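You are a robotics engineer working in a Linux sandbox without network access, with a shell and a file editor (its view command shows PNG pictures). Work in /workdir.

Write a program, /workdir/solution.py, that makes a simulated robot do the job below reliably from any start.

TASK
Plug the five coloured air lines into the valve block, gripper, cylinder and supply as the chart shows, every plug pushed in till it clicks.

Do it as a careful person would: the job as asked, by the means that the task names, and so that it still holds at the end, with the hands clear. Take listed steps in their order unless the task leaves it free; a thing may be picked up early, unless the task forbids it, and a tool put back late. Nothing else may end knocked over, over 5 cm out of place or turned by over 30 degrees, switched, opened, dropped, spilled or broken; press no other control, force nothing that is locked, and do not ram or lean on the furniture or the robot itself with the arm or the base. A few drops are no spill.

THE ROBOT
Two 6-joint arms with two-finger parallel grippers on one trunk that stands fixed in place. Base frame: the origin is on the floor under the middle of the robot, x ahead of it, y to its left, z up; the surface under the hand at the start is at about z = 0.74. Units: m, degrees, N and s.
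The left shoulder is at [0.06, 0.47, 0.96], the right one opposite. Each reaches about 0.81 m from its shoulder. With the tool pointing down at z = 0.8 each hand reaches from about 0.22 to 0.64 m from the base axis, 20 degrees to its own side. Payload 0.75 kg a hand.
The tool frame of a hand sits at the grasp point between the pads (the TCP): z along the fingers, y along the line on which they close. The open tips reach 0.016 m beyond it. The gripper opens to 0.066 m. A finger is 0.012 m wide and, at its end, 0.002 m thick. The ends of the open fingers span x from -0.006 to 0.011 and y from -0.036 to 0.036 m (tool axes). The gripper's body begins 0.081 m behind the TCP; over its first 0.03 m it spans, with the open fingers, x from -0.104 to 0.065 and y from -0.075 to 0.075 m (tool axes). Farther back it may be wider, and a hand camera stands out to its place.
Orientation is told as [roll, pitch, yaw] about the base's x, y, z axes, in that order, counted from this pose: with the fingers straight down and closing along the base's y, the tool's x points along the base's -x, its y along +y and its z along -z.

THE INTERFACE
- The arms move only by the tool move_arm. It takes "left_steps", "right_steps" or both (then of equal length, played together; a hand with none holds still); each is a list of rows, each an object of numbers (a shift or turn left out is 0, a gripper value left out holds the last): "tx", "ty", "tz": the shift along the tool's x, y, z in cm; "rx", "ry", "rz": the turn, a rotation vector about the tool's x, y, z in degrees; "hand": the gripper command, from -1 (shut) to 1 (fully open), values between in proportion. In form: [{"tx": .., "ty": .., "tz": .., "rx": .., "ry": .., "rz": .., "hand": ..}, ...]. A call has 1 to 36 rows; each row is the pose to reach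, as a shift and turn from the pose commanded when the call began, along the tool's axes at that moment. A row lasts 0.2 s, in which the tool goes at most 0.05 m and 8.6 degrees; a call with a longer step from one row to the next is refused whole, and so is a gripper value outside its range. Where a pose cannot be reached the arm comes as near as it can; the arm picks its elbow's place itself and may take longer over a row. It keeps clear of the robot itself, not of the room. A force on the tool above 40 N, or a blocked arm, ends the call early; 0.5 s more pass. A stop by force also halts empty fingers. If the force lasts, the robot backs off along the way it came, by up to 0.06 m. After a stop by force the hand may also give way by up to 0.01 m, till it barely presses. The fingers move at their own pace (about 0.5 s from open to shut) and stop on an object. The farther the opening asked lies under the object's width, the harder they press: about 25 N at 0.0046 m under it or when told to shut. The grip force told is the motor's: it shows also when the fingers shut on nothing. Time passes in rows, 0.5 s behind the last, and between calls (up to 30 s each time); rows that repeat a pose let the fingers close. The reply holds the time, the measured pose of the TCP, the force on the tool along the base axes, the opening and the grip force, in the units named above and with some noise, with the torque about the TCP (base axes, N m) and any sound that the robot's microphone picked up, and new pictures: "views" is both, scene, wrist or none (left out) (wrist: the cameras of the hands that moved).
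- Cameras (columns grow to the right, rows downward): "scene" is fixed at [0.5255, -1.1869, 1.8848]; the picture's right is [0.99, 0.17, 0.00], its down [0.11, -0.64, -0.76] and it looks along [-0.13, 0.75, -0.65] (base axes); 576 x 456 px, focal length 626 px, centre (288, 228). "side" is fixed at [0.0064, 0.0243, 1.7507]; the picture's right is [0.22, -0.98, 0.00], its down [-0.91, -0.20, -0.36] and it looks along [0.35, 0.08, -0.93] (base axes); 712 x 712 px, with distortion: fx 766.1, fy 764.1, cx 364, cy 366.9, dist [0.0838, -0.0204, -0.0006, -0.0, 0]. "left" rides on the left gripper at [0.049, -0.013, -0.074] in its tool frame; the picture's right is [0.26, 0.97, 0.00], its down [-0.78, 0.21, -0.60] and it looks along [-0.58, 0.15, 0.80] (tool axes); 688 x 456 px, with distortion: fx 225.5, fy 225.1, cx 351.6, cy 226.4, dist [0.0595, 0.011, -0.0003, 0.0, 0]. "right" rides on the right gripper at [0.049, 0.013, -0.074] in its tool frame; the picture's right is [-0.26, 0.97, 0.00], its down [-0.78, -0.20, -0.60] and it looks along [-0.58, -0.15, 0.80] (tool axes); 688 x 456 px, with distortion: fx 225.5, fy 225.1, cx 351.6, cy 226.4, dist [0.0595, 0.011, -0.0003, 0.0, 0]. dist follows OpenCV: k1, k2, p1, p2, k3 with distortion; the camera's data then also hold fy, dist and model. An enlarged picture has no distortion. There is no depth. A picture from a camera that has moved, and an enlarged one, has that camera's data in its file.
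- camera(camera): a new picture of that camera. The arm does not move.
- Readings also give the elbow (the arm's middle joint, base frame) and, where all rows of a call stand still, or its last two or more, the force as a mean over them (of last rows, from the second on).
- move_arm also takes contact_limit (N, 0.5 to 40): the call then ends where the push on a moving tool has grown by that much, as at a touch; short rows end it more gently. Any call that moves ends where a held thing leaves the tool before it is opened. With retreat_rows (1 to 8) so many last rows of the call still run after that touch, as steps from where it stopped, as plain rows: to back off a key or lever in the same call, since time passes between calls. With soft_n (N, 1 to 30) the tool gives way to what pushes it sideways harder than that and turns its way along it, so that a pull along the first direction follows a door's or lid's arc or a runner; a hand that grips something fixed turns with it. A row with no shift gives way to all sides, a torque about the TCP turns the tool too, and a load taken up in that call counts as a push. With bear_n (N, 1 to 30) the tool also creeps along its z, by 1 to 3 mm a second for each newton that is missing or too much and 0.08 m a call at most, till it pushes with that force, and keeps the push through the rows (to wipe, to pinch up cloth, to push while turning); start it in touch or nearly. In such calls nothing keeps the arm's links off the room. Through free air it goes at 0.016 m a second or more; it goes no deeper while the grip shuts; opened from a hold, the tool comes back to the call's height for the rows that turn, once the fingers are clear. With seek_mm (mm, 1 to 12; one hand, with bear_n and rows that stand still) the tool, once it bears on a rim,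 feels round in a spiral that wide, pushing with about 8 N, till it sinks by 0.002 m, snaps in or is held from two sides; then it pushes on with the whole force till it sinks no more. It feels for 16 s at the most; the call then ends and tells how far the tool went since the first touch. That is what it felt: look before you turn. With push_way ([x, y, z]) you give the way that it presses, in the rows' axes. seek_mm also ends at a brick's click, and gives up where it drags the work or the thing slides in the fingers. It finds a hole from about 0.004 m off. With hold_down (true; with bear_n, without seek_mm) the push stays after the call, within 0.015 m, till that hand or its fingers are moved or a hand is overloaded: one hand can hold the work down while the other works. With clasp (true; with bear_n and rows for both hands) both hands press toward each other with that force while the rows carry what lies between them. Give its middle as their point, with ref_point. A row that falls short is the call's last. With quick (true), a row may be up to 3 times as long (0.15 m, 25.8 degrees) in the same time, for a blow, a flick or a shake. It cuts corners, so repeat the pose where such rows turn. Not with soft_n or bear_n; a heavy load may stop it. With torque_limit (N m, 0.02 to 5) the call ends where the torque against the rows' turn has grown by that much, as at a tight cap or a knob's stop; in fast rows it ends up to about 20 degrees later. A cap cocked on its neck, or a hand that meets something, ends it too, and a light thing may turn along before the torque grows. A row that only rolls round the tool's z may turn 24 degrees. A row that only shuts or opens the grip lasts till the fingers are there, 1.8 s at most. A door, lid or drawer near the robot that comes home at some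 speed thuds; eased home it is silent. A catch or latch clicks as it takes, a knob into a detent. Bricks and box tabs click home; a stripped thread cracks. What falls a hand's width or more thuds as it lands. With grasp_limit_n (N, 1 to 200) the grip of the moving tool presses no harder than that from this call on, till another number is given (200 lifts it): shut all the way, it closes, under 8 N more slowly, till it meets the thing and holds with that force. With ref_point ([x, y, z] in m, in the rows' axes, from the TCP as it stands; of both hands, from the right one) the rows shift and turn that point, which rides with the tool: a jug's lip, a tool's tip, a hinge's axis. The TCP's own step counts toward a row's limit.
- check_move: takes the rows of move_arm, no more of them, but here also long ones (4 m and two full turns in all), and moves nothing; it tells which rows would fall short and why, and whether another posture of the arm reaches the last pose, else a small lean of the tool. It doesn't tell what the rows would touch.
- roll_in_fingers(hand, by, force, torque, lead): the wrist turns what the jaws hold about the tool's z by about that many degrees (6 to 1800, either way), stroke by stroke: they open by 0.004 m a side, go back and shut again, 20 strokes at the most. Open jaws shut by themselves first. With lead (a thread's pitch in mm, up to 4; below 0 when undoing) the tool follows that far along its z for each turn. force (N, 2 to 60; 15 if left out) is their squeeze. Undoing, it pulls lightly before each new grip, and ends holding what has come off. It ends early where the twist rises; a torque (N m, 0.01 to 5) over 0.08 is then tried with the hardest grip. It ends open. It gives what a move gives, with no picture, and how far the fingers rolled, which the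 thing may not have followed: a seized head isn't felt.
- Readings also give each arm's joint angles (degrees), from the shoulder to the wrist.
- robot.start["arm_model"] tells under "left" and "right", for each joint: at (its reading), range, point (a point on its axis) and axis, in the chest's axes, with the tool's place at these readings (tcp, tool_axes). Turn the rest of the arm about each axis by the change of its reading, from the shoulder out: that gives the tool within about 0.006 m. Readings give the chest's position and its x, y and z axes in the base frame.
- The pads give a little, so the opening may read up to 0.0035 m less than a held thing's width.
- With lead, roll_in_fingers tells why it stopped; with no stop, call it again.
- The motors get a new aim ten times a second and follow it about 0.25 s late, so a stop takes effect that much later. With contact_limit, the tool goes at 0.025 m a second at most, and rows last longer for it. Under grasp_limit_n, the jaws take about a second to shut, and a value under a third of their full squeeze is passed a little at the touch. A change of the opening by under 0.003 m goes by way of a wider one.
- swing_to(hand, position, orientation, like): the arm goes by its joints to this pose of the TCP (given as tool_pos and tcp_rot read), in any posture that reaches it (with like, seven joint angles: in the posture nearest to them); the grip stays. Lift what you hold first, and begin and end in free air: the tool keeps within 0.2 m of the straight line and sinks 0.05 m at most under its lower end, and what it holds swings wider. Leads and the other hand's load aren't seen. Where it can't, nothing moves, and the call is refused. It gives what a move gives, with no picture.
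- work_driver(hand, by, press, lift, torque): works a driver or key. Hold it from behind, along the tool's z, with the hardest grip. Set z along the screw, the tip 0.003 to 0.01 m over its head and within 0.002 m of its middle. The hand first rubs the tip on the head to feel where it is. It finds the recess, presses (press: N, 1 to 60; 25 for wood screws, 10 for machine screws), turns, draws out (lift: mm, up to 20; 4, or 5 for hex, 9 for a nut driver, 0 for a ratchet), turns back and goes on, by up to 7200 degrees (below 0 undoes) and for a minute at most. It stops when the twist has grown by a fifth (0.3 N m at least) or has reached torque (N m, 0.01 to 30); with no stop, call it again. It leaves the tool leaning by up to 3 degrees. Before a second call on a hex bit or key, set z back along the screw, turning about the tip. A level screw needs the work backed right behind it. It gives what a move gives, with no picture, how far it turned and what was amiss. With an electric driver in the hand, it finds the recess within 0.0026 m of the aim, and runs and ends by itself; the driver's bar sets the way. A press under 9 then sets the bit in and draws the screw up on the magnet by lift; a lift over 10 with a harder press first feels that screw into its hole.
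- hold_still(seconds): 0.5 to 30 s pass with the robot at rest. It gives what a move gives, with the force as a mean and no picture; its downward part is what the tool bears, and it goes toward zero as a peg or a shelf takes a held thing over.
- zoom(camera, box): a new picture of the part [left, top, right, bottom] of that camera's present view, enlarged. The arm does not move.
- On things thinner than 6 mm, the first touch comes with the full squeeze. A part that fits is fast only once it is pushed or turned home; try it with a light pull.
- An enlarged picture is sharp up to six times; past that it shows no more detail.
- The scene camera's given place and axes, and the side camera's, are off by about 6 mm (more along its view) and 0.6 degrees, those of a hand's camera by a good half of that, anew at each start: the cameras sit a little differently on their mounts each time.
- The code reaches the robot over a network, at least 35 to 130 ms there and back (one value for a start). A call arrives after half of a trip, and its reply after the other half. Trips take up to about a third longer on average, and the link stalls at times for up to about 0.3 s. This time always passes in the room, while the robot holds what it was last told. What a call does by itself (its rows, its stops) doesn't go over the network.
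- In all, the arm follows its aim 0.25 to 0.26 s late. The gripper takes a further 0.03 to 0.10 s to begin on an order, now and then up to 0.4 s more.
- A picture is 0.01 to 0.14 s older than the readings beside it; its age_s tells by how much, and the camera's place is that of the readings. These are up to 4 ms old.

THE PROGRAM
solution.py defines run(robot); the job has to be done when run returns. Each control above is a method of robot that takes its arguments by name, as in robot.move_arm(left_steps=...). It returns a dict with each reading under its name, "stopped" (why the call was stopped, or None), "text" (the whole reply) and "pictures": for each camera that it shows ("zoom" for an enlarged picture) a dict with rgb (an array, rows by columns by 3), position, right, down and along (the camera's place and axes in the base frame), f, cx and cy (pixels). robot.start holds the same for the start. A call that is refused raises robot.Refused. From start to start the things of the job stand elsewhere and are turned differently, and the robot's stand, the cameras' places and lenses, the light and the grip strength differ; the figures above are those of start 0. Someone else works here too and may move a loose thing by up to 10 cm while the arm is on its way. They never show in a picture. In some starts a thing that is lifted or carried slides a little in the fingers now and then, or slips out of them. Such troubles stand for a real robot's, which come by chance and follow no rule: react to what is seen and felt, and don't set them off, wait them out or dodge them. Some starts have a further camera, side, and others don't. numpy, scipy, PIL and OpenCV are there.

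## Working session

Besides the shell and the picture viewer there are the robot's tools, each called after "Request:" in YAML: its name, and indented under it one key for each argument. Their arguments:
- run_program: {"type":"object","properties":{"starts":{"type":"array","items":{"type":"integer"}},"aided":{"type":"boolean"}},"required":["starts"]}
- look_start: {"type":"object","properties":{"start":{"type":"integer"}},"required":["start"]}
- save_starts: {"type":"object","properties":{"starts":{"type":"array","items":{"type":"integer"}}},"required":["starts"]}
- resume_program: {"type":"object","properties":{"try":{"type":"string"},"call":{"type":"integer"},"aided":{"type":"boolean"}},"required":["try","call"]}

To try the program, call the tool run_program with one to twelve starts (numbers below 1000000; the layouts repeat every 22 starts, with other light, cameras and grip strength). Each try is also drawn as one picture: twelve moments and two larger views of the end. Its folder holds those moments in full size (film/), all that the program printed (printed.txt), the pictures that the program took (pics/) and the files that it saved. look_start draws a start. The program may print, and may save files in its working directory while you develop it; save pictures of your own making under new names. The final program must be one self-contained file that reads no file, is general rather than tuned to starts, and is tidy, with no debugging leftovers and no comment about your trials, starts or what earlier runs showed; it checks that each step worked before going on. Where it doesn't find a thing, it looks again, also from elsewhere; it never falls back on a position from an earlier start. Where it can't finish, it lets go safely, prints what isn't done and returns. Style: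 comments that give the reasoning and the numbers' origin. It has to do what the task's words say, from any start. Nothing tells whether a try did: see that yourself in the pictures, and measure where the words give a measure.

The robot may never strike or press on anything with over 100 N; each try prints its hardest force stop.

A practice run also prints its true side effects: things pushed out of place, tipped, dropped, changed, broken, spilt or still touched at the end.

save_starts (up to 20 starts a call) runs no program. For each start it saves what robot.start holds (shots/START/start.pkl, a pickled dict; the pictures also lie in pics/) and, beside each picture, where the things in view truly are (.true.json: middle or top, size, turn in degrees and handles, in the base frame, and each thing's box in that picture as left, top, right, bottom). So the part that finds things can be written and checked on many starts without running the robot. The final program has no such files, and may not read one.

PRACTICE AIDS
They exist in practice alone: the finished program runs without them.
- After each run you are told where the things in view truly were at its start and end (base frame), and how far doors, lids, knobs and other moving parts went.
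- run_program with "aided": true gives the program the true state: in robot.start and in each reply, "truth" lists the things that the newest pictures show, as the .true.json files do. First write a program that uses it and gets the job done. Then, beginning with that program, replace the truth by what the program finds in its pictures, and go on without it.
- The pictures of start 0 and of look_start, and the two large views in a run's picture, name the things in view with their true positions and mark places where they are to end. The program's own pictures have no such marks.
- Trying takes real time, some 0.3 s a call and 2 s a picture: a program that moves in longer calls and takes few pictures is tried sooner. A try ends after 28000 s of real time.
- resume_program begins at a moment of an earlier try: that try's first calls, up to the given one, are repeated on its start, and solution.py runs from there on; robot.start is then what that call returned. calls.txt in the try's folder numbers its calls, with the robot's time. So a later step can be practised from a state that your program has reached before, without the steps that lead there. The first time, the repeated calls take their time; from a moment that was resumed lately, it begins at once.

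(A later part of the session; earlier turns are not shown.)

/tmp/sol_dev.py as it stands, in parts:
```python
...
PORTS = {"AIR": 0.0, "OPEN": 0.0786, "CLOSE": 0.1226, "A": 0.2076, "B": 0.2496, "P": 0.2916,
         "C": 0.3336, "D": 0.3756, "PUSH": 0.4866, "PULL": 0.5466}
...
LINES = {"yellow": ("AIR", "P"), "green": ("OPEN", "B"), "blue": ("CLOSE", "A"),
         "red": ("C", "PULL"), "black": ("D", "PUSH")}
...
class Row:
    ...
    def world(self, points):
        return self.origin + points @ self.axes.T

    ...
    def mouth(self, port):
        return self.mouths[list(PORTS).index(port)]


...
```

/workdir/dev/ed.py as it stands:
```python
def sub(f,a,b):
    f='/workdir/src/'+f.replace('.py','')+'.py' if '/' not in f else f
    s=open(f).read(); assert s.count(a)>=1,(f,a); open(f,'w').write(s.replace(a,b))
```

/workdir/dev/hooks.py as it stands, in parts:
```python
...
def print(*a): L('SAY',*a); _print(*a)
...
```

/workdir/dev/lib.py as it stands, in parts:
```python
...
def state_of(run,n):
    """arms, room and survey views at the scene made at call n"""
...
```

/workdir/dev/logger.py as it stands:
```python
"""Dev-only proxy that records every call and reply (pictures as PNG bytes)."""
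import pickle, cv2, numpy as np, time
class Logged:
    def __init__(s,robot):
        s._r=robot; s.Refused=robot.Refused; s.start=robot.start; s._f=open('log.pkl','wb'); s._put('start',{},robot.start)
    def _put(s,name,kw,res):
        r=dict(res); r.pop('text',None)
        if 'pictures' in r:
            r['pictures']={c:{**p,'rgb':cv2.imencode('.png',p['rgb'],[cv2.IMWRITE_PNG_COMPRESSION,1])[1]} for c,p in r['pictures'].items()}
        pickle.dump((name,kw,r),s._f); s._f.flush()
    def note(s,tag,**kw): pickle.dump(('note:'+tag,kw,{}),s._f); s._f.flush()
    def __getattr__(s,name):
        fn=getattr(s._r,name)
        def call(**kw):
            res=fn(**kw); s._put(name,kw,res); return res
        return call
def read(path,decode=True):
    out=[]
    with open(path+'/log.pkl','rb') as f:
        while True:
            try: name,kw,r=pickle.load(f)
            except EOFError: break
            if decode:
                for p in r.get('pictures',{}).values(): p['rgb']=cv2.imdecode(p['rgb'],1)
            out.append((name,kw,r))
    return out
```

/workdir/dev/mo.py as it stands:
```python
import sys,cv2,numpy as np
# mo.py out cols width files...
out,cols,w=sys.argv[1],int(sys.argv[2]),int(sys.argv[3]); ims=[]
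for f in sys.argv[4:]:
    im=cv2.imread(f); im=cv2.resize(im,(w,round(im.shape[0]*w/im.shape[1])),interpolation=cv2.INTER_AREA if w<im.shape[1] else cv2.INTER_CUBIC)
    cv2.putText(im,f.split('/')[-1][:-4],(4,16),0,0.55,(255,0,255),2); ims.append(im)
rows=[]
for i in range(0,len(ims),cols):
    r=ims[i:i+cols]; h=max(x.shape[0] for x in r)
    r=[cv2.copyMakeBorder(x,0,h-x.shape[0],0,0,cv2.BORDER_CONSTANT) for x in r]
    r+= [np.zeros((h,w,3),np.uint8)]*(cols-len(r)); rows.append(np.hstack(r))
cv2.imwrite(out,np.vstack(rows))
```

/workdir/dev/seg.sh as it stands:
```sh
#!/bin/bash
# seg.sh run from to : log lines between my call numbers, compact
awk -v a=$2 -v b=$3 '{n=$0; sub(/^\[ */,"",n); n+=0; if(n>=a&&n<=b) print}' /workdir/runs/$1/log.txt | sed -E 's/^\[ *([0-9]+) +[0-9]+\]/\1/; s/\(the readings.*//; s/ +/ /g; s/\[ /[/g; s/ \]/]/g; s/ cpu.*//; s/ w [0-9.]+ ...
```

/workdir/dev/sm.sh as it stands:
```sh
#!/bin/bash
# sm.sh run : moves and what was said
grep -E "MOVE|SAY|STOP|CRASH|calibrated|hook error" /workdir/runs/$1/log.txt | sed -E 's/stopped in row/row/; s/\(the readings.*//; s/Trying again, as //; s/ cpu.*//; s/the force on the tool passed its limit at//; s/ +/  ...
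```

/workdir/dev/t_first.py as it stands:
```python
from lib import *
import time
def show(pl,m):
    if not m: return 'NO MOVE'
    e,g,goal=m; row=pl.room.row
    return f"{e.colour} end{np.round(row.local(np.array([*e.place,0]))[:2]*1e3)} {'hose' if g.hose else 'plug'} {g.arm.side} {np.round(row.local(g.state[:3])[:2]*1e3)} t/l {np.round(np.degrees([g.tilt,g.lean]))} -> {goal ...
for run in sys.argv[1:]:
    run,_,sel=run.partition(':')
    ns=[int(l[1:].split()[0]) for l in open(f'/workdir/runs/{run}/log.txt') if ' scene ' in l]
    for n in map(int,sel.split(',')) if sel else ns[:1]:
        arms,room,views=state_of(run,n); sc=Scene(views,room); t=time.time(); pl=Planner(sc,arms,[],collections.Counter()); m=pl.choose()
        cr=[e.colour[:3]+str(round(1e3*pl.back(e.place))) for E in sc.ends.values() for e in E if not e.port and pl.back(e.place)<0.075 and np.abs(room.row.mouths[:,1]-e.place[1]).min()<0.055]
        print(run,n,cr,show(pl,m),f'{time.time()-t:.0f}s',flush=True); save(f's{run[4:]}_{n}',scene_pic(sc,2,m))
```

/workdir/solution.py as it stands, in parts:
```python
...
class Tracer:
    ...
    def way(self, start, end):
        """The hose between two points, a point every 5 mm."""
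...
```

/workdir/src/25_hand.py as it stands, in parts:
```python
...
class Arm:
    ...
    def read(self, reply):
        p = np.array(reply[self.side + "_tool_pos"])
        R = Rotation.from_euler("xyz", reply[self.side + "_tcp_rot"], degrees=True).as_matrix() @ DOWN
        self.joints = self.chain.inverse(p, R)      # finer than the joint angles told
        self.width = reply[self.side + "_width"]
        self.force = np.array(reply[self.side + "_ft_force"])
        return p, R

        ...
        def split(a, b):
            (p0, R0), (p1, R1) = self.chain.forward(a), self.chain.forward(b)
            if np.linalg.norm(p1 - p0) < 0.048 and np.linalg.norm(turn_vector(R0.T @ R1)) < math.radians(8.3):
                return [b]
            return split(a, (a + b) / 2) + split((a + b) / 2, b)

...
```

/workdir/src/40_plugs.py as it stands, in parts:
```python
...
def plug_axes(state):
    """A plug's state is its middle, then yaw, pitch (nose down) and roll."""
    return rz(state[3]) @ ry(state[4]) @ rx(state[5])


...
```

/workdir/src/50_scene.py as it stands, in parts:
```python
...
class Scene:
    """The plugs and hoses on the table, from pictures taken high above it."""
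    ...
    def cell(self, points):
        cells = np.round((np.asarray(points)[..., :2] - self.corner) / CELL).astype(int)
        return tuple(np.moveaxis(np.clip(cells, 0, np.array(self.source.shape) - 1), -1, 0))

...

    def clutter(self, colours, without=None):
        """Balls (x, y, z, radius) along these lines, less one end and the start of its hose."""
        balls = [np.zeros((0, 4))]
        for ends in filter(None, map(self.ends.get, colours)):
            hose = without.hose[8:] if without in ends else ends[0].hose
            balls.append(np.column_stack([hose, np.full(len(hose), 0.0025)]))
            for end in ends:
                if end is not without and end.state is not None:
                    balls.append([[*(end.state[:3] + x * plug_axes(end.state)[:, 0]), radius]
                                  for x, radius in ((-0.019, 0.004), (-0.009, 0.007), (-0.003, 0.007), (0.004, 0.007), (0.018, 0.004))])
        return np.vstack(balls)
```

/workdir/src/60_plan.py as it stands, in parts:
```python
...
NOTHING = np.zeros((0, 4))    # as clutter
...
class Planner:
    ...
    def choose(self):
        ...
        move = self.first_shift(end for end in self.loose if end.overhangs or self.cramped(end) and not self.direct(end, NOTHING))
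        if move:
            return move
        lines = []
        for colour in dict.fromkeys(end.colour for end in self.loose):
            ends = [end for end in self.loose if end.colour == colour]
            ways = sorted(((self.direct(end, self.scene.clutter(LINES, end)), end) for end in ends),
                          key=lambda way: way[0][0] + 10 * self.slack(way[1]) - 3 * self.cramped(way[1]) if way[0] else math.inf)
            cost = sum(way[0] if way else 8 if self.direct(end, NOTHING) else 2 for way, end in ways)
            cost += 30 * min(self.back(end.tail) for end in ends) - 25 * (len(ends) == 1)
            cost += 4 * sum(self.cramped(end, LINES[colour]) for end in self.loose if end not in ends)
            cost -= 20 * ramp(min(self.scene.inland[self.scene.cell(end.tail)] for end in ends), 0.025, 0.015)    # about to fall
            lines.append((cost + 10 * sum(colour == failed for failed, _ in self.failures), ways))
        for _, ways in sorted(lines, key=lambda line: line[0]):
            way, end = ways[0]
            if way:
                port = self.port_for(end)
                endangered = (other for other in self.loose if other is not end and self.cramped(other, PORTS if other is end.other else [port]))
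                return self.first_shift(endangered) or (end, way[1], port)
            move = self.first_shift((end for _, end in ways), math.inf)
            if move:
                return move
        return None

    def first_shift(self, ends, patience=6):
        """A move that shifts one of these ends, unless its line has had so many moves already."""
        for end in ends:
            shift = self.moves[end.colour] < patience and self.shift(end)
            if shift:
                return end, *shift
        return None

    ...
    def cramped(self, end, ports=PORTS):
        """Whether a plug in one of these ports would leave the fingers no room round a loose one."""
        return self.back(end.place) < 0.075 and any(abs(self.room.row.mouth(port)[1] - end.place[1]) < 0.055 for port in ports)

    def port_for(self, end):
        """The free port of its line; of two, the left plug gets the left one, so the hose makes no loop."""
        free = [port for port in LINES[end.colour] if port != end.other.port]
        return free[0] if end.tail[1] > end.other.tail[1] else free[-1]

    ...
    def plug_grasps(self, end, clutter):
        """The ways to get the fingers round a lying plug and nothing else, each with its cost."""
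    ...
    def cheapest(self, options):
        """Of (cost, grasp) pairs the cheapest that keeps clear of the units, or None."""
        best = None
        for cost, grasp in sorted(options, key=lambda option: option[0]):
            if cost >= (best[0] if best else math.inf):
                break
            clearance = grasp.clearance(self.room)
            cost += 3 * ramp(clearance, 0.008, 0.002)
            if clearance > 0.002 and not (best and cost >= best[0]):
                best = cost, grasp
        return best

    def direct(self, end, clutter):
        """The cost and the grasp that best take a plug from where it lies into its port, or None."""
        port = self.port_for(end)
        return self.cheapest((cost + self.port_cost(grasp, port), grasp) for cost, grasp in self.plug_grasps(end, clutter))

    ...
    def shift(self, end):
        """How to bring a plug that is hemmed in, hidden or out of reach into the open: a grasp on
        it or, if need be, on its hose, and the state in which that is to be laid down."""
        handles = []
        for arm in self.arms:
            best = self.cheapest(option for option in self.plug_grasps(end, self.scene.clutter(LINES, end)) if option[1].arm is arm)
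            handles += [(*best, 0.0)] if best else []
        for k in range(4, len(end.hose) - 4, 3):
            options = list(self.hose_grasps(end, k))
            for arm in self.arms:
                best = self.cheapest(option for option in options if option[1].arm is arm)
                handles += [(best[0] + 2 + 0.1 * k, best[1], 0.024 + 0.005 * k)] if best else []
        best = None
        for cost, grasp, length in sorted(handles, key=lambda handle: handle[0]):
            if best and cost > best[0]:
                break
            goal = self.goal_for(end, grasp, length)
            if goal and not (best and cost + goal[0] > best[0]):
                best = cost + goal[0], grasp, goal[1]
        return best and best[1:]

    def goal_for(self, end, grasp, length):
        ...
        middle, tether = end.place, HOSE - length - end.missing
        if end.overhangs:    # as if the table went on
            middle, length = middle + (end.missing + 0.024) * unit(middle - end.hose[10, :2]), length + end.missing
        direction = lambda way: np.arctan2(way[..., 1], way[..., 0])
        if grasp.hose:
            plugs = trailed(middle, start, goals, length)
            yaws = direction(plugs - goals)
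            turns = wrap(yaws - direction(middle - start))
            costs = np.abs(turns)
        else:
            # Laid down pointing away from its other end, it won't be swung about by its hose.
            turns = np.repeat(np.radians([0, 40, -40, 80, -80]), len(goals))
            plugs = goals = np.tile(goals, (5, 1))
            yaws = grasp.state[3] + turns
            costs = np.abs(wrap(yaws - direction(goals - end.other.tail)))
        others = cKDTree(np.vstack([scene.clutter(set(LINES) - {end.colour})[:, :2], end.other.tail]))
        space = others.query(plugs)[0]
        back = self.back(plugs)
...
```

```bash
cd /workdir && dev/sm.sh 023_start40 | cut -c1-110; dev/sm.sh 023_start34 | grep -B1 -A2 STOP
```

```text
[ 35 65] calibrated [545. 302.1 22.1] rms 0.35 [8, 8]
[ 44 78] MOVE black plug right [ -40.4 -473.8] -76 t/l [20. 10.] w/a [22. -3.] -> PUSH
[ 74 118] MOVE black plug left [-121.5 -67.6] 101 t/l [20. 0.] w/a [22. -7.] -> D
[102 156] MOVE red plug right [-193.9 -575.8] -80 t/l [20. 0.] w/a [22. -3.] -> PULL
[130 192] MOVE red plug right [-258. -179.7] 105 t/l [28. 0.] w/a [22. -3.] -> C
[160 233] MOVE green plug right [-103.5 -560. ] -95 t/l [20. 20.] w/a [22. 1.] -> B
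[194 278] MOVE blue plug left [-224.4 39. ] 118 t/l [20. 0.] w/a [22. -3.] -> CLOSE
[226 320] MOVE blue plug left [-202.1 -453.9] -120 t/l [20. 28.] w/a [22. -3.] -> A
[263 368] MOVE yellow hose left [ -49. -297.4] -109 t/l [20. 12.] w/a [14. 0.] -> [-120. -215.]
[291 408] MOVE yellow plug left [ -81.2 -281. ] -75 t/l [28. 10.] w/a [22. -3.] -> P
[295 418] SAY the yellow plug is not where it was seen.
[305 431] MOVE yellow hose left [-13.1 -57.1] -96 t/l [ 5. 22.] w/a [14. 0.] -> [-150. -245.]
[316 450] STOP row 7 (left hand): the held thing left the tool; the commanded pose is now the measured one
[316 450] SAY the plug slipped out.
[328 465] MOVE red plug right [ -18.5 -518.6] -55 t/l [12. 28.] w/a [22. 1.] -> PULL
[357 501] MOVE yellow plug left [-103.6 16.2] 120 t/l [20. 0.] w/a [22. -3.] -> AIR
[387 540] MOVE green plug left [ -9.6 -89.8] 93 t/l [ 12. -28.] w/a [18. 1.] -> OPEN
[396 555] STOP row 4 (left hand): the held thing left the tool; the commanded pose is now the measured one
[396 555] SAY the plug slipped out.
[408 570] MOVE yellow plug left [ -77.4 -301. ] -100 t/l [28. 10.] w/a [22. -3.] -> P
[434 609] SAY the yellow plug does not show in the fingers as it should.
[444 623] MOVE yellow plug left [-103.4 -317.5] -90 t/l [20. 28.] w/a [18. 1.] -> P
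[448 632] SAY the yellow plug is not where it was seen.
[458 645] MOVE yellow plug left [-103.6 -317.2] -90 t/l [20. 28.] w/a [18. 1.] -> P
[467 660] SAY the fingers did not close on the yellow plug alone.
[477 674] MOVE yellow hose left [ -31.1 -158.7] -70 t/l [ 5. 22.] w/a [14. 0.] -> [-165. 55.]
[502 708] MOVE green plug left [ -9.4 -39.4] 87 t/l [ 12. -28.] w/a [22. -3.] -> OPEN
[532 747] MOVE yellow hose left [-155.2 -22.5] -69 t/l [5. 0.] w/a [14. 0.] -> [-180. 40.]
[556 779] MOVE yellow hose left [-155.6 -35.2] -41 t/l [5. 0.] w/a [14. 0.] -> [-195. 40.]
[581 812] MOVE yellow plug left [-157.7 -97.9] -75 t/l [28. 0.] w/a [22. -3.] -> P
[656 903] MOVE blue hose left [-302.8 -306.3] 93 t/l [ 5. 12.] w/a [14. 0.] -> [-225. -185.]
[659 910] SAY the blue hose is not where it was seen.
[669 923] MOVE blue hose left [-287.1 -289.7] -179 t/l [5. 0.] w/a [14. 0.] -> [-225. -140.]
[694 962] MOVE blue hose left [-286.5 -219.4] 152 t/l [5. 0.] w/a [14. 0.] -> [-135. -260.]
[721 1006] MOVE red hose right [ -94.1 -302.1] 125 t/l [ 5. -12.] w/a [14. 0.] -> [-225. -350.]
[747 1042] MOVE blue hose left [-294.7 -338.9] -148 t/l [5. 0.] w/a [14. 0.] -> [-210. -230.]
[771 1077] MOVE red hose right [-153.9 -351.4] 19 t/l [5. 0.] w/a [14. 0.] -> [-240. -395.]
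[797 1118] MOVE blue hose left [-290.4 -325.4] -161 t/l [5. 0.] w/a [14. 0.] -> [-195. -200.]
[821 1153] MOVE blue hose left [-294.6 -281.4] -154 t/l [5. 0.] w/a [14. 0.] -> [-210. -155.]
[825 1164] SAY the blue hose is not where it was seen.
[835 1179] MOVE blue hose left [-265.8 -285. ] 156 t/l [5. 0.] w/a [14. 0.] -> [-180. -170.]
[846 1200] SAY the fingers did not close on the blue hose alone.
[858 1218] MOVE blue hose left [-252. -292.4] 152 t/l [5. 0.] w/a [14. 0.] -> [-150. -200.]
[869 1239] SAY the fingers did not close on the blue hose alone.
[881 1257] MOVE blue hose left [-238.9 -300. ] 154 t/l [5. 0.] w/a [14. 0.] -> [-105. -215.]
[907 1301] MOVE red plug right [-114.7 -371.4] -61 t/l [28. 20.] w/a [18. -3.] -> C
[910 1308] SAY the red plug is not where it was seen.
[920 1321] MOVE green hose left [-143.2 -252.7] -70 t/l [5. 0.] w/a [14. 0.] -> [-240. -50.]
[947 1358] MOVE blue hose left [-287.7 -218.2] 165 t/l [5. 0.] w/a [14. 0.] -> [-150. -275.]
[972 1398] MOVE green plug left [-161.5 -204. ] -25 t/l [20. 0.] w/a [22. -3.] -> B
[1003 1435] MOVE blue hose right [-216.1 -287.5] 151 t/l [5. 0.] w/a [14. 0.] -> [-270. -335.]
[1013 1452] STOP row 13 (right hand): the held thing left the tool; the commanded pose is now the measured one
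[1013 1452] SAY the plug slipped out.
[1025 1466] MOVE red plug right [-116.2 -378.2] -2 t/l [28. 0.] w/a [22. -7.] -> C
[1057 1504] MOVE blue plug left [ -86.1 -302. ] -10 t/l [ 20. -10.] w/a [18. -3.] -> CLOSE
[1143 1599] MOVE blue hose left [-289.9 -183.8] -170 t/l [5. 0.] w/a [14. 0.] -> [-105. -200.]
[1167 1634] MOVE blue plug left [-282.3 -185.2] -175 t/l [20. 0.] w/a [22. -3.] -> A
[1222 1709] SAY All ten plugs have clicked in and are seen to be home.
[ 74 117] MOVE black plug left [-125.4 -115.9] 125 t/l [20. 0.] w/a [22. -3.] -> D
[ 94 146] STOP row 1 (left hand): 40 N 
[112 163] STOP row 1 (left hand): the arm was blocked; the commanded pose is now the measured one
[139 191] MOVE green hose left [ -22.8 -172.6] -90 t/l [ 5. 12.] w/a [14. 0.] -> [-210. -245.]
[165 230] MOVE green plug left [-138.9 -164.7] 45 t/l [20. 0.] w/a [22. -3.] -> OPEN
--
[350 465] MOVE red plug left [-260.3 -183.5] 105 t/l [28. 0.] w/a [22. -3.] -> C
[367 489] STOP row 1 (left hand): 40 N 
[416 534] STOP row 1 (left hand): the arm was blocked; the commanded pose is now the measured one
[423 545] SAY the red plug did not click into C.
[433 559] MOVE red plug left [-252.8 -218.2] 100 t/l [28. 0.] w/a [22. -3.] -> C
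```

```bash
cd /workdir && grep -E "heard|scene" runs/023_start40/log.txt | grep -vE "snap" | sed -E 's/scene \[[^]]*\]//' | cut -c1-120 | head -34; cd dev; python3 mo.py ../v/a.png 2 800 ../runs/023_start40/dbg/{044,102,160,194,226,263,291,305,328,357}_scene.jpg
```

```text
[ 44    78]  yel:LL430 gre:LL435 blu:LL435 red:LL435 bla:LL435
[ 74   118]  yel:LL430 gre:LL435 blu:LL435 red:LL430 bla:SL435
[102   156]  yel:LL435 gre:LL435 blu:LL435 red:LL430 bla:SS270
[130   192]  yel:LL435 gre:LL435 blu:LL435 red:SL435 bla:SS270
[160   233]  yel:LL435 gre:LL435 blu:LL435 red:SS435 bla:SS270
[170   253] heard pop
[194   278]  yel:LL430 gre:SL150 blu:LL430 red:Ss270 bla:SS250
[226   320]  yel:LL430 gre:SL150 blu:SL430 red:Ss235 bla:SS250
[263   368]  yel:LL430 gre:SL155 blu:SS415 red:Ss255 bla:SS250
[291   408]  yel:LL330 gre:SL200 blu:SS415 red:SL250 bla:SS205
[305   431]  yel:L?420 gre:SL200 blu:SS420 red:SL230 bla:SS200
[328   465]  yel:LL420 gre:SL180 blu:SS415 red:SL220 bla:SS185
[357   501]  yel:LL410 gre:SL180 blu:SS430 red:SS290 bla:SS225
[387   540]  yel:SL355 gre:SL185 blu:SS420 red:SS290 bla:SS225
[408   570]  yel:SL355 gre:SL190 blu:SS420 red:SS290 bla:SS220
[444   623]  yel:SL380 gre:SL205 blu:SS100 red:SS405 bla:SS270
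[458   645]  yel:SL380 gre:SL195 blu:SS100 red:SS405 bla:SS270
[468   662] heard pop
[477   674]  yel:S?440 gre:S?240 blu:SS425 red:Ss410 bla:SS240
[488   691] heard pop
[502   708]  yel:SL425 gre:SL210 blu:Ss95 red:SS415 bla:SS250
[532   747]  yel:SL420 gre:SS270 blu:Ss100 red:SS415 bla:SS240
[556   779]  yel:SL425 gre:SS270 blu:Ss175 red:SS415 bla:SS240
[581   812]  yel:SL425 gre:SS270 blu:Ss85 red:SS415 bla:SS240
[614   854]  yel:SS425 gre:SS255 blu:Ss90 red:SS415 bla:SS235
[656   903]  yel:SS425 gre:SS260 blu:SH350 red:SL405 bla:SS240
[669   923]  yel:SS425 gre:SS255 blu:SH350 red:SL405 bla:SS240
[694   962]  yel:SS420 gre:SS250 blu:SH325 red:SL410 bla:SS240
[721  1006]  yel:SS420 gre:SS250 blu:S?275 red:SL405 bla:SS240
[734  1025] heard pop
[747  1042]  yel:SS425 gre:SL425 blu:SH355 red:SL350 bla:SS340
[771  1077]  yel:SS425 gre:SL415 blu:S?300 red:SL360 bla:SS310
[797  1118]  yel:SS425 gre:SL425 blu:SH345 red:SL230 bla:SS325
[821  1153]  yel:SS425 gre:SL405 blu:SH350 red:SL245 bla:SS300
```

View /workdir/v/a.png

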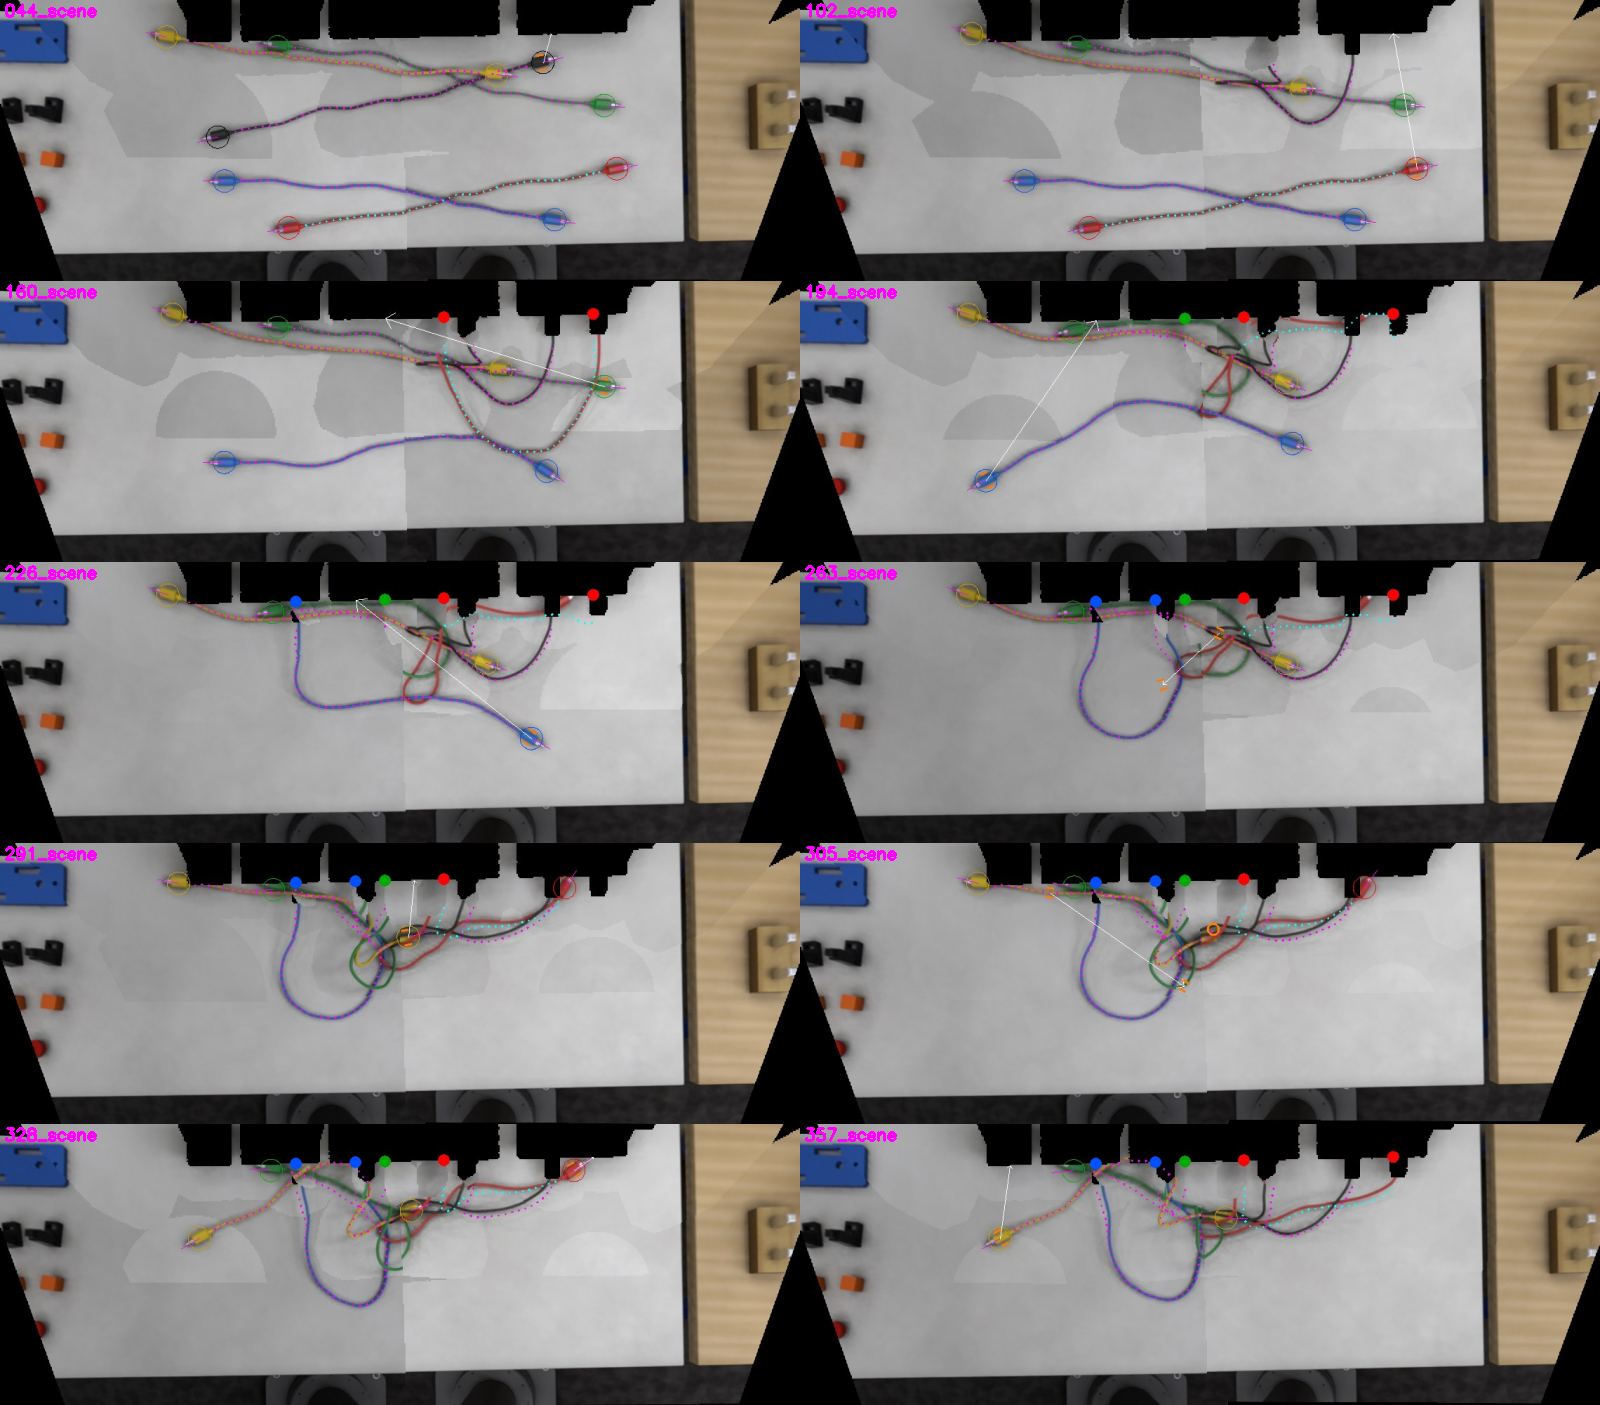

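```bash
cd /workdir && dev/seg.sh 023_start40 160 176 | cut -c1-110; ls runs/023_start40/dbg | awk '$0>="160" && $0<"190"' | tr '\n' ' '; cd dev; python3 mo.py ../v/a.png 3 500 $(ls ../runs/023_start40/dbg/1[67]*_{hover,hold}.jpg | sort | head -3)
```

```text
160 scene [153, 155, 158, 160] yel:LL435 gre:LL435 blu:LL435 red:SS435 bla:SS270
160 MOVE green plug right [-103.5 -560.] -95 t/l [20. 20.] w/a [22. 1.] -> B
162 grip 24.00 -> 24.00 tip z 295.51 F [3.5 1.9 2.7]
164 hover like 0.80 share 0.79 moved [-0.1 -0.1 -0.6] [-0.2 0.2 0.1] vs truth [4.8 7.9 -0.6]
165 settle [-0.3 -0.2 -0.2] F [0.9 2. 3.1]
166 settle [1. 0.9 0.9] F [-9.4 -6.3 7.7]
167 grip 0.00 -> 13.80 tip z 7.00 F [-6.5 -4. 4.8]
169 hold share 0.89 [-4.2 -0.2 -14.9] [0.1 20.5 24.] vs truth [3.9 7.4 0.2]
170 heard pop
172 hold share 0.91 [-4.7 -0.2 -15.4] [0. 20.8 45.4] vs truth [-1.1 9.7 0.2]
172 port B fit 0.72 [0.7 -0.3 0.3]
175 settle [0.1 -0.9 -1.3] F [13.8 12.3 -7.5]
175 push from [-3.9 -1. -1.3] [0. 0. -0.1]
176 at [0.5 0.9 -1.7] F [-14.6 -12.8 3.9]
160_scene.jpg 160_state.pkl 164_hover.jpg 169_hold.jpg 172_hold.jpg 
```

View /workdir/v/a.png

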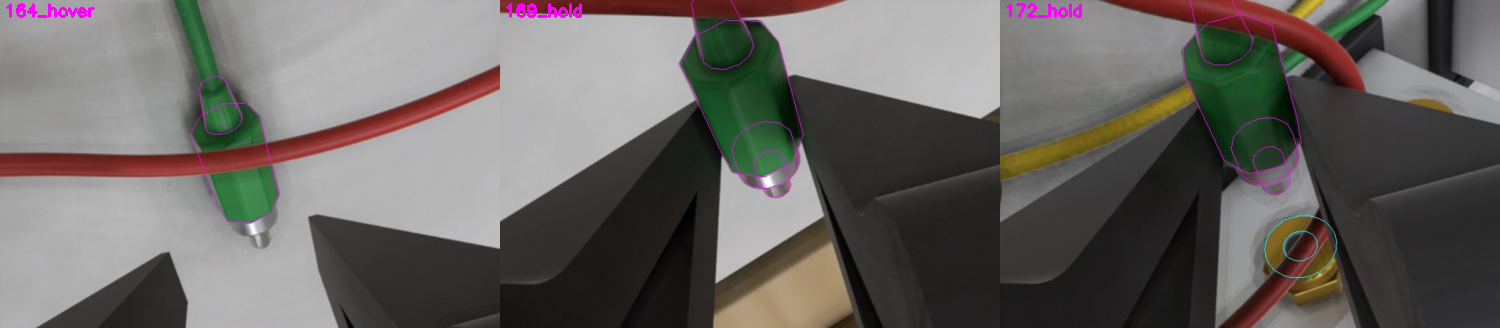

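```bash
cd /workdir/dev && cat > t_hooks.py <<'EOF'
from lib import *
import re
def covers(sc,end):
    out=[]
    for c,E in sc.ends.items():
        if E and c!=end.colour:
            B=sc.clutter([c]); line=np.vstack([end.hose]) if end.state is None else np.vstack([end.state[:3]+np.outer(np.arange(0.016,-0.022,-0.005),plug_axes(end.state)[:,0]),end.hose])
            d,j=cKDTree(E[0].hose[:,:2]).query(line[:,:2]); lab,n=ndimage.label(d<0.005)
            for i in range(1,n+1):
                ks=np.flatnonzero(lab==i); k=ks[d[ks].argmin()]; pts=line[ks]; cell=sc.cell(pts[np.argsort(d[ks])[:2]])
                own,oth=sc.maps[end.colour][cell].mean(),sc.maps[c][cell].mean(); z=E[0].hose[j[k],2]-line[k,2]
                out.append((k-(0 if end.state is None else 3),c,sum(bool(e.port) for e in E),own,oth,z,line[k]))
    return sorted(out,key=lambda o:o[0])
for run in sys.argv[1:]:
    log=open(f'/workdir/runs/{run}/log.txt').read().splitlines(); num=lambda l:int(l[1:].split()[0])
    mv=[l for l in log if ' MOVE ' in l]; res=[]
    for i,l in enumerate(mv[:13]):
        m=re.search(r'MOVE (\w+) plug \w+ \[\s*(\S+)\s+(\S+)\s*\].*-> ([A-Z]+)',l)
        if not m: continue
        n=num(l); nn=num(mv[i+1]) if i+1<len(mv) else 1e9
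        bad=[x.split('] ')[1][:22] for x in log if x.startswith('[') and n<num(x)<=nn and ('pop' in x or 'STOP' in x or 'SAY Try' in x)]
        arms,room,views=state_of(run,n); sc=Scene(views,room); p=room.row.world(np.array([float(m[2]),float(m[3]),0])/1e3)[:2]
        if not sc.ends[m[1]]: continue
        end=min(sc.ends[m[1]],key=lambda e:np.linalg.norm(e.place-p)); X=[room.row.mouth(q)[:2]-[0.04,0] for q in LINES[m[1]]]; goal=room.row.mouth(m[4])[:2]-[0.06,0]
        s=''
        for k,c,seated,own,oth,z,pt in covers(sc,end):
            if z>0.004 or z>-0.004 and oth>own:
                fold=(goal-pt[:2])@(end.place+0.03*plug_axes(end.state)[:2,0]-pt[:2])<0
                d=(sum(np.linalg.norm(pt[:2]-x) for x in X)-0.36)/2
                if fold or k<12: s+=f" {c[:3]}{seated}@{5*k}{'f' if fold else ''}/d{1e3*d:.0f}"
        if s or bad: res.append(f'{n} {m[1][:3]}>{m[4]}:{s} {bad or ""}')
    print(run[4:],' | '.join(res),flush=True)
EOF
time python3 t_hooks.py 023_start{34,35,37,39,40,41,42,60} 022_start{22,23,27,31,32,36,43}
```

```text
start34 74 bla>D: ['STOP stopped in row 1 ', 'STOP stopped in row 1 '] | 217 gre>B: bla2@65f/d38  | 350 red>C: ['STOP stopped in row 1 ', 'STOP stopped in row 1 ', 'SAY Trying again, as t']
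start35 211 bla>D: blu2@-10f/d168 blu2@110f/d44 gre2@145f/d9 yel1@190f/d-35 
start37 72 yel>P: ['STOP stopped in row 3 ', 'SAY Trying again, as t'] | 163 bla>D: yel2@155f/d21  | 221 red>C: blu0@155f/d60  | 280 blu>A: bla2@70f/d102  | 373 gre>B: bla2@-15f/d136 red2@65f/d99 red2@140f/d35 
start39 44 gre>B: blu0@100f/d-17  | 105 blu>CLOSE: yel0@160f/d-37  | 157 blu>A: gre2@165f/d-96  | 374 yel>P: red2@40f/d106 ['SAY Trying again, as t']
start40 74 bla>D: yel0@205f/d-6  | 130 red>C: blu0@145f/d57  | 160 gre>B: red2@20f/d203 bla2@85f/d135 bla2@195f/d27 yel0@200f/d22 red2@230f/d-6 ['heard pop'] | 291 yel>P: blu2@50/d-21 ['SAY Trying again, as t'] | 387 gre>OPEN: ['STOP stopped in row 4 ', 'SAY Trying again, as t']
start41 275 yel>P: bla2@85f/d159 
start42 290 blu>CLOSE: gre2@135f/d-22 
start60 291 blu>CLOSE: gre2@285f/d-87 yel0@300f/d-96  | 395 yel>P: red2@30f/d196 bla2@165f/d65 red2@195f/d37 ['SAY Trying again, as t']
start22 73 bla>D: yel0@235f/d-104  | 169 gre>B: ['SAY Trying again, as t']
start23 73 bla>D: blu0@230f/d-104  | 133 gre>B: bla2@25f/d129 bla2@75f/d84  | 222 blu>CLOSE: yel2@55f/d-18 gre2@120f/d-76  | 311 blu>A: gre2@195f/d-90 gre2@205f/d-93 
start27 197 bla>D: gre2@25f/d159 ['STOP stopped in row 4 ', 'SAY Trying again, as t'] | 221 bla>D: gre2@25f/d158 
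start31 133 blu>A: bla2@60f/d31  | 163 yel>P: bla2@110f/d153 bla2@215f/d50 ['STOP stopped in row 1 '] | 224 gre>OPEN: blu2@35/d-48 
start32 149 yel>P: bla2@30f/d53  | 214 gre>B: bla2@165f/d13 
start36 135 bla>D: gre2@120f/d19  | 254 red>C: blu0@110f/d79  | 310 blu>A: red2@55f/d97 
start43 81 gre>B: yel0@65f/d76 
real	4m24.087s
user	4m22.642s
sys	0m6.508s
```

```bash
cd /workdir/dev && python3 - <<'EOF'
from ed import sub
sub('50_scene','''    def clutter(self, colours, without=None):''','''    def lies_over(self, colour, own, points):
        """At which points of one line another one lies over it: it is higher there, or hides it."""
        cells = self.cell(points)
        shown = self.maps[colour][cells]
        return (shown > 0.5) & ((self.grids[colour][cells][:, 2] > points[:, 2] + 0.004) | (shown > self.maps[own][cells]))

    def clutter(self, colours, without=None):''')
sub('60_plan','''    def port_for(self, end):''','''    def pinned(self, end):
        """How far behind a plug's middle the last hose crosses over that lifting it would hook, or 0.
        Within 50 mm it would ride up on the fingers; a loop far from both ports would be drawn taut."""
        if end.state is None:
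            return 0
        behind = np.arange(0.001, 0.2, 0.002)
        track = np.column_stack([np.interp(behind, np.append(0, 0.024 + 0.005 * np.arange(len(end.hose))), axis)
                                 for axis in np.vstack([end.state[:3], end.hose]).T])
        far = sum(np.linalg.norm(track - self.room.row.mouth(port), axis=1) for port in LINES[end.colour]) > 0.63
        hooked = [self.scene.lies_over(colour, end.colour, track) & ((behind < 0.06) | far & bool(self.room.seated.intersection(ports)))
                  for colour, ports in LINES.items() if colour != end.colour]
        return behind[np.any(hooked, 0)].max(initial=0)

    def port_for(self, end):''')
sub('60_plan','''            cost = sum(way[0] if way else 8 if self.direct(end, NOTHING) else 2 for way, end in ways)
''','''            cost = sum(way[0] if way and not self.pinned(end) else 8 if self.direct(end, NOTHING) else 2 for way, end in ways)
''')
sub('60_plan','''                endangered = (other for other in self.loose if other is not end and self.cramped(other, PORTS if other is end.other else [port]))
                return self.first_shift(endangered) or (end, way[1], port)
''','''                first = [other for other in self.loose
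                         if (self.pinned(end) if other is end else self.cramped(other, PORTS if other is end.other else [port]))]
                return self.first_shift(first) or (end, way[1], port)
''')
sub('60_plan','''        handles = []
        for arm in self.arms:
            best = self.cheapest(option for option in self.plug_grasps(end, self.scene.clutter(LINES, end)) if option[1].arm is arm)
            handles += [(*best, 0.0)] if best else []
''','''        handles, clutter, pinned = [], self.scene.clutter(LINES, end), self.pinned(end)
        for arm in self.arms:
            best = self.cheapest(option for option in self.plug_grasps(end, clutter) if option[1].arm is arm)
            handles += [(*best, 0.0)] if best else []
''')
sub('60_plan','''        best = None
        for cost, grasp, length in sorted(handles, key=lambda handle: handle[0]):
''','''        # A pinned plug is drawn out backward from under the other hose. Failing that, it may as well go to its port.
        beyond, best = [handle for handle in handles if handle[2] > pinned], None
        if pinned and (beyond or self.direct(end, clutter)):
            handles = beyond
        for cost, grasp, length in sorted(handles, key=lambda handle: handle[0]):
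''')
sub('60_plan','''            costs = np.abs(turns)
''','''            pinned = self.pinned(end)
            costs = np.abs(turns) + 100 * np.maximum(pinned + 0.04 - np.linalg.norm(plugs - middle, axis=1), 0) * (pinned > 0)
''')
sub('/workdir/dev/t_first.py','''        print(run,n,cr,''','''        cr+=[e.colour[:3]+'@'+str(round(1e3*pl.pinned(e))) for e in pl.loose if pl.pinned(e)]
        print(run,n,cr,''')
EOF
python3 t_first.py 023_start35:211 023_start37:280,373 023_start39:374 023_start40:44,160 023_start41:275 023_start60:395 022_start23:133 022_start27:197 022_start31:163,224 022_start32:149 022_start36:310; python3 mo.py ../v/a.png 2 800 ../v/sstart{35_211,37_373,39_374,40_160,60_395,23_133,27_197,32_149}.png
```

```text
023_start35 211 ['yel9', 'bla10'] yellow end[  -9. -291.] hose right [ -49. -333.] t/l [20.  0.] -> [-135. -290.] 0s
023_start37 280 ['gre37', 'gre5', 'gre@25'] green end[ -37. -487.] hose right [ -33. -443.] t/l [  5. -12.] -> [-135. -380.] 1s
023_start37 373 ['gre@59'] green end[ -96. -466.] hose left [-120. -252.] t/l [20. 22.] -> [-120. -125.] 0s
023_start39 374 ['yel@47'] yellow end[-199. -413.] hose left [-168. -315.] t/l [ 5. 12.] -> [-165. -200.] 0s
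023_start40 44 ['yel57', 'gre10', 'bla40', 'bla@59'] green end[-10. -96.] hose left [ -23. -244.] t/l [  5. -22.] -> [-255. -335.] 1s
023_start40 160 ['yel-13', 'gre9', 'gre@25', 'yel@23', 'gre@85'] yellow end[13. 53.] hose left [-12. -17.] t/l [ 20. -22.] -> [-135. -170.] 1s
023_start41 275 ['yel45', 'yel@37', 'yel@81'] yellow end[ -45. -101.] hose left [ -47. -177.] t/l [  5. -12.] -> [-180. -350.] 0s
023_start60 395 ['yel@25', 'yel@31'] yellow end[-194. -517.] hose right [-166. -463.] t/l [5. 0.] -> [-255. -305.] 1s
022_start23 133 ['blu8', 'gre@27'] green end[-119. -487.] hose right [-131. -381.] t/l [5. 0.] -> [-120. -245.] 1s
022_start27 197 ['bla@29'] black end[-154.  -88.] hose left [-169. -178.] t/l [5. 0.] -> [-180. -380.] 1s
022_start31 163 ['yel59', 'yel27', 'yel@107', 'gre@41'] yellow end[ -27. -117.] hose left [ -28. -162.] t/l [  5. -12.] -> [-195. -350.] 0s
022_start31 224 ['gre@35'] red end[-257. -586.] plug right [-257. -586.] t/l [ 20. -10.] -> PULL 0s
022_start32 149 ['yel64', 'gre63', 'yel@33'] yellow end[ -64. -407.] hose left [ -83. -333.] t/l [5. 0.] -> [-105. -245.] 1s
022_start36 310 ['blu@59'] blue end[-204. -453.] hose left [-196. -335.] t/l [5. 0.] -> [-210. -200.] 0s
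```

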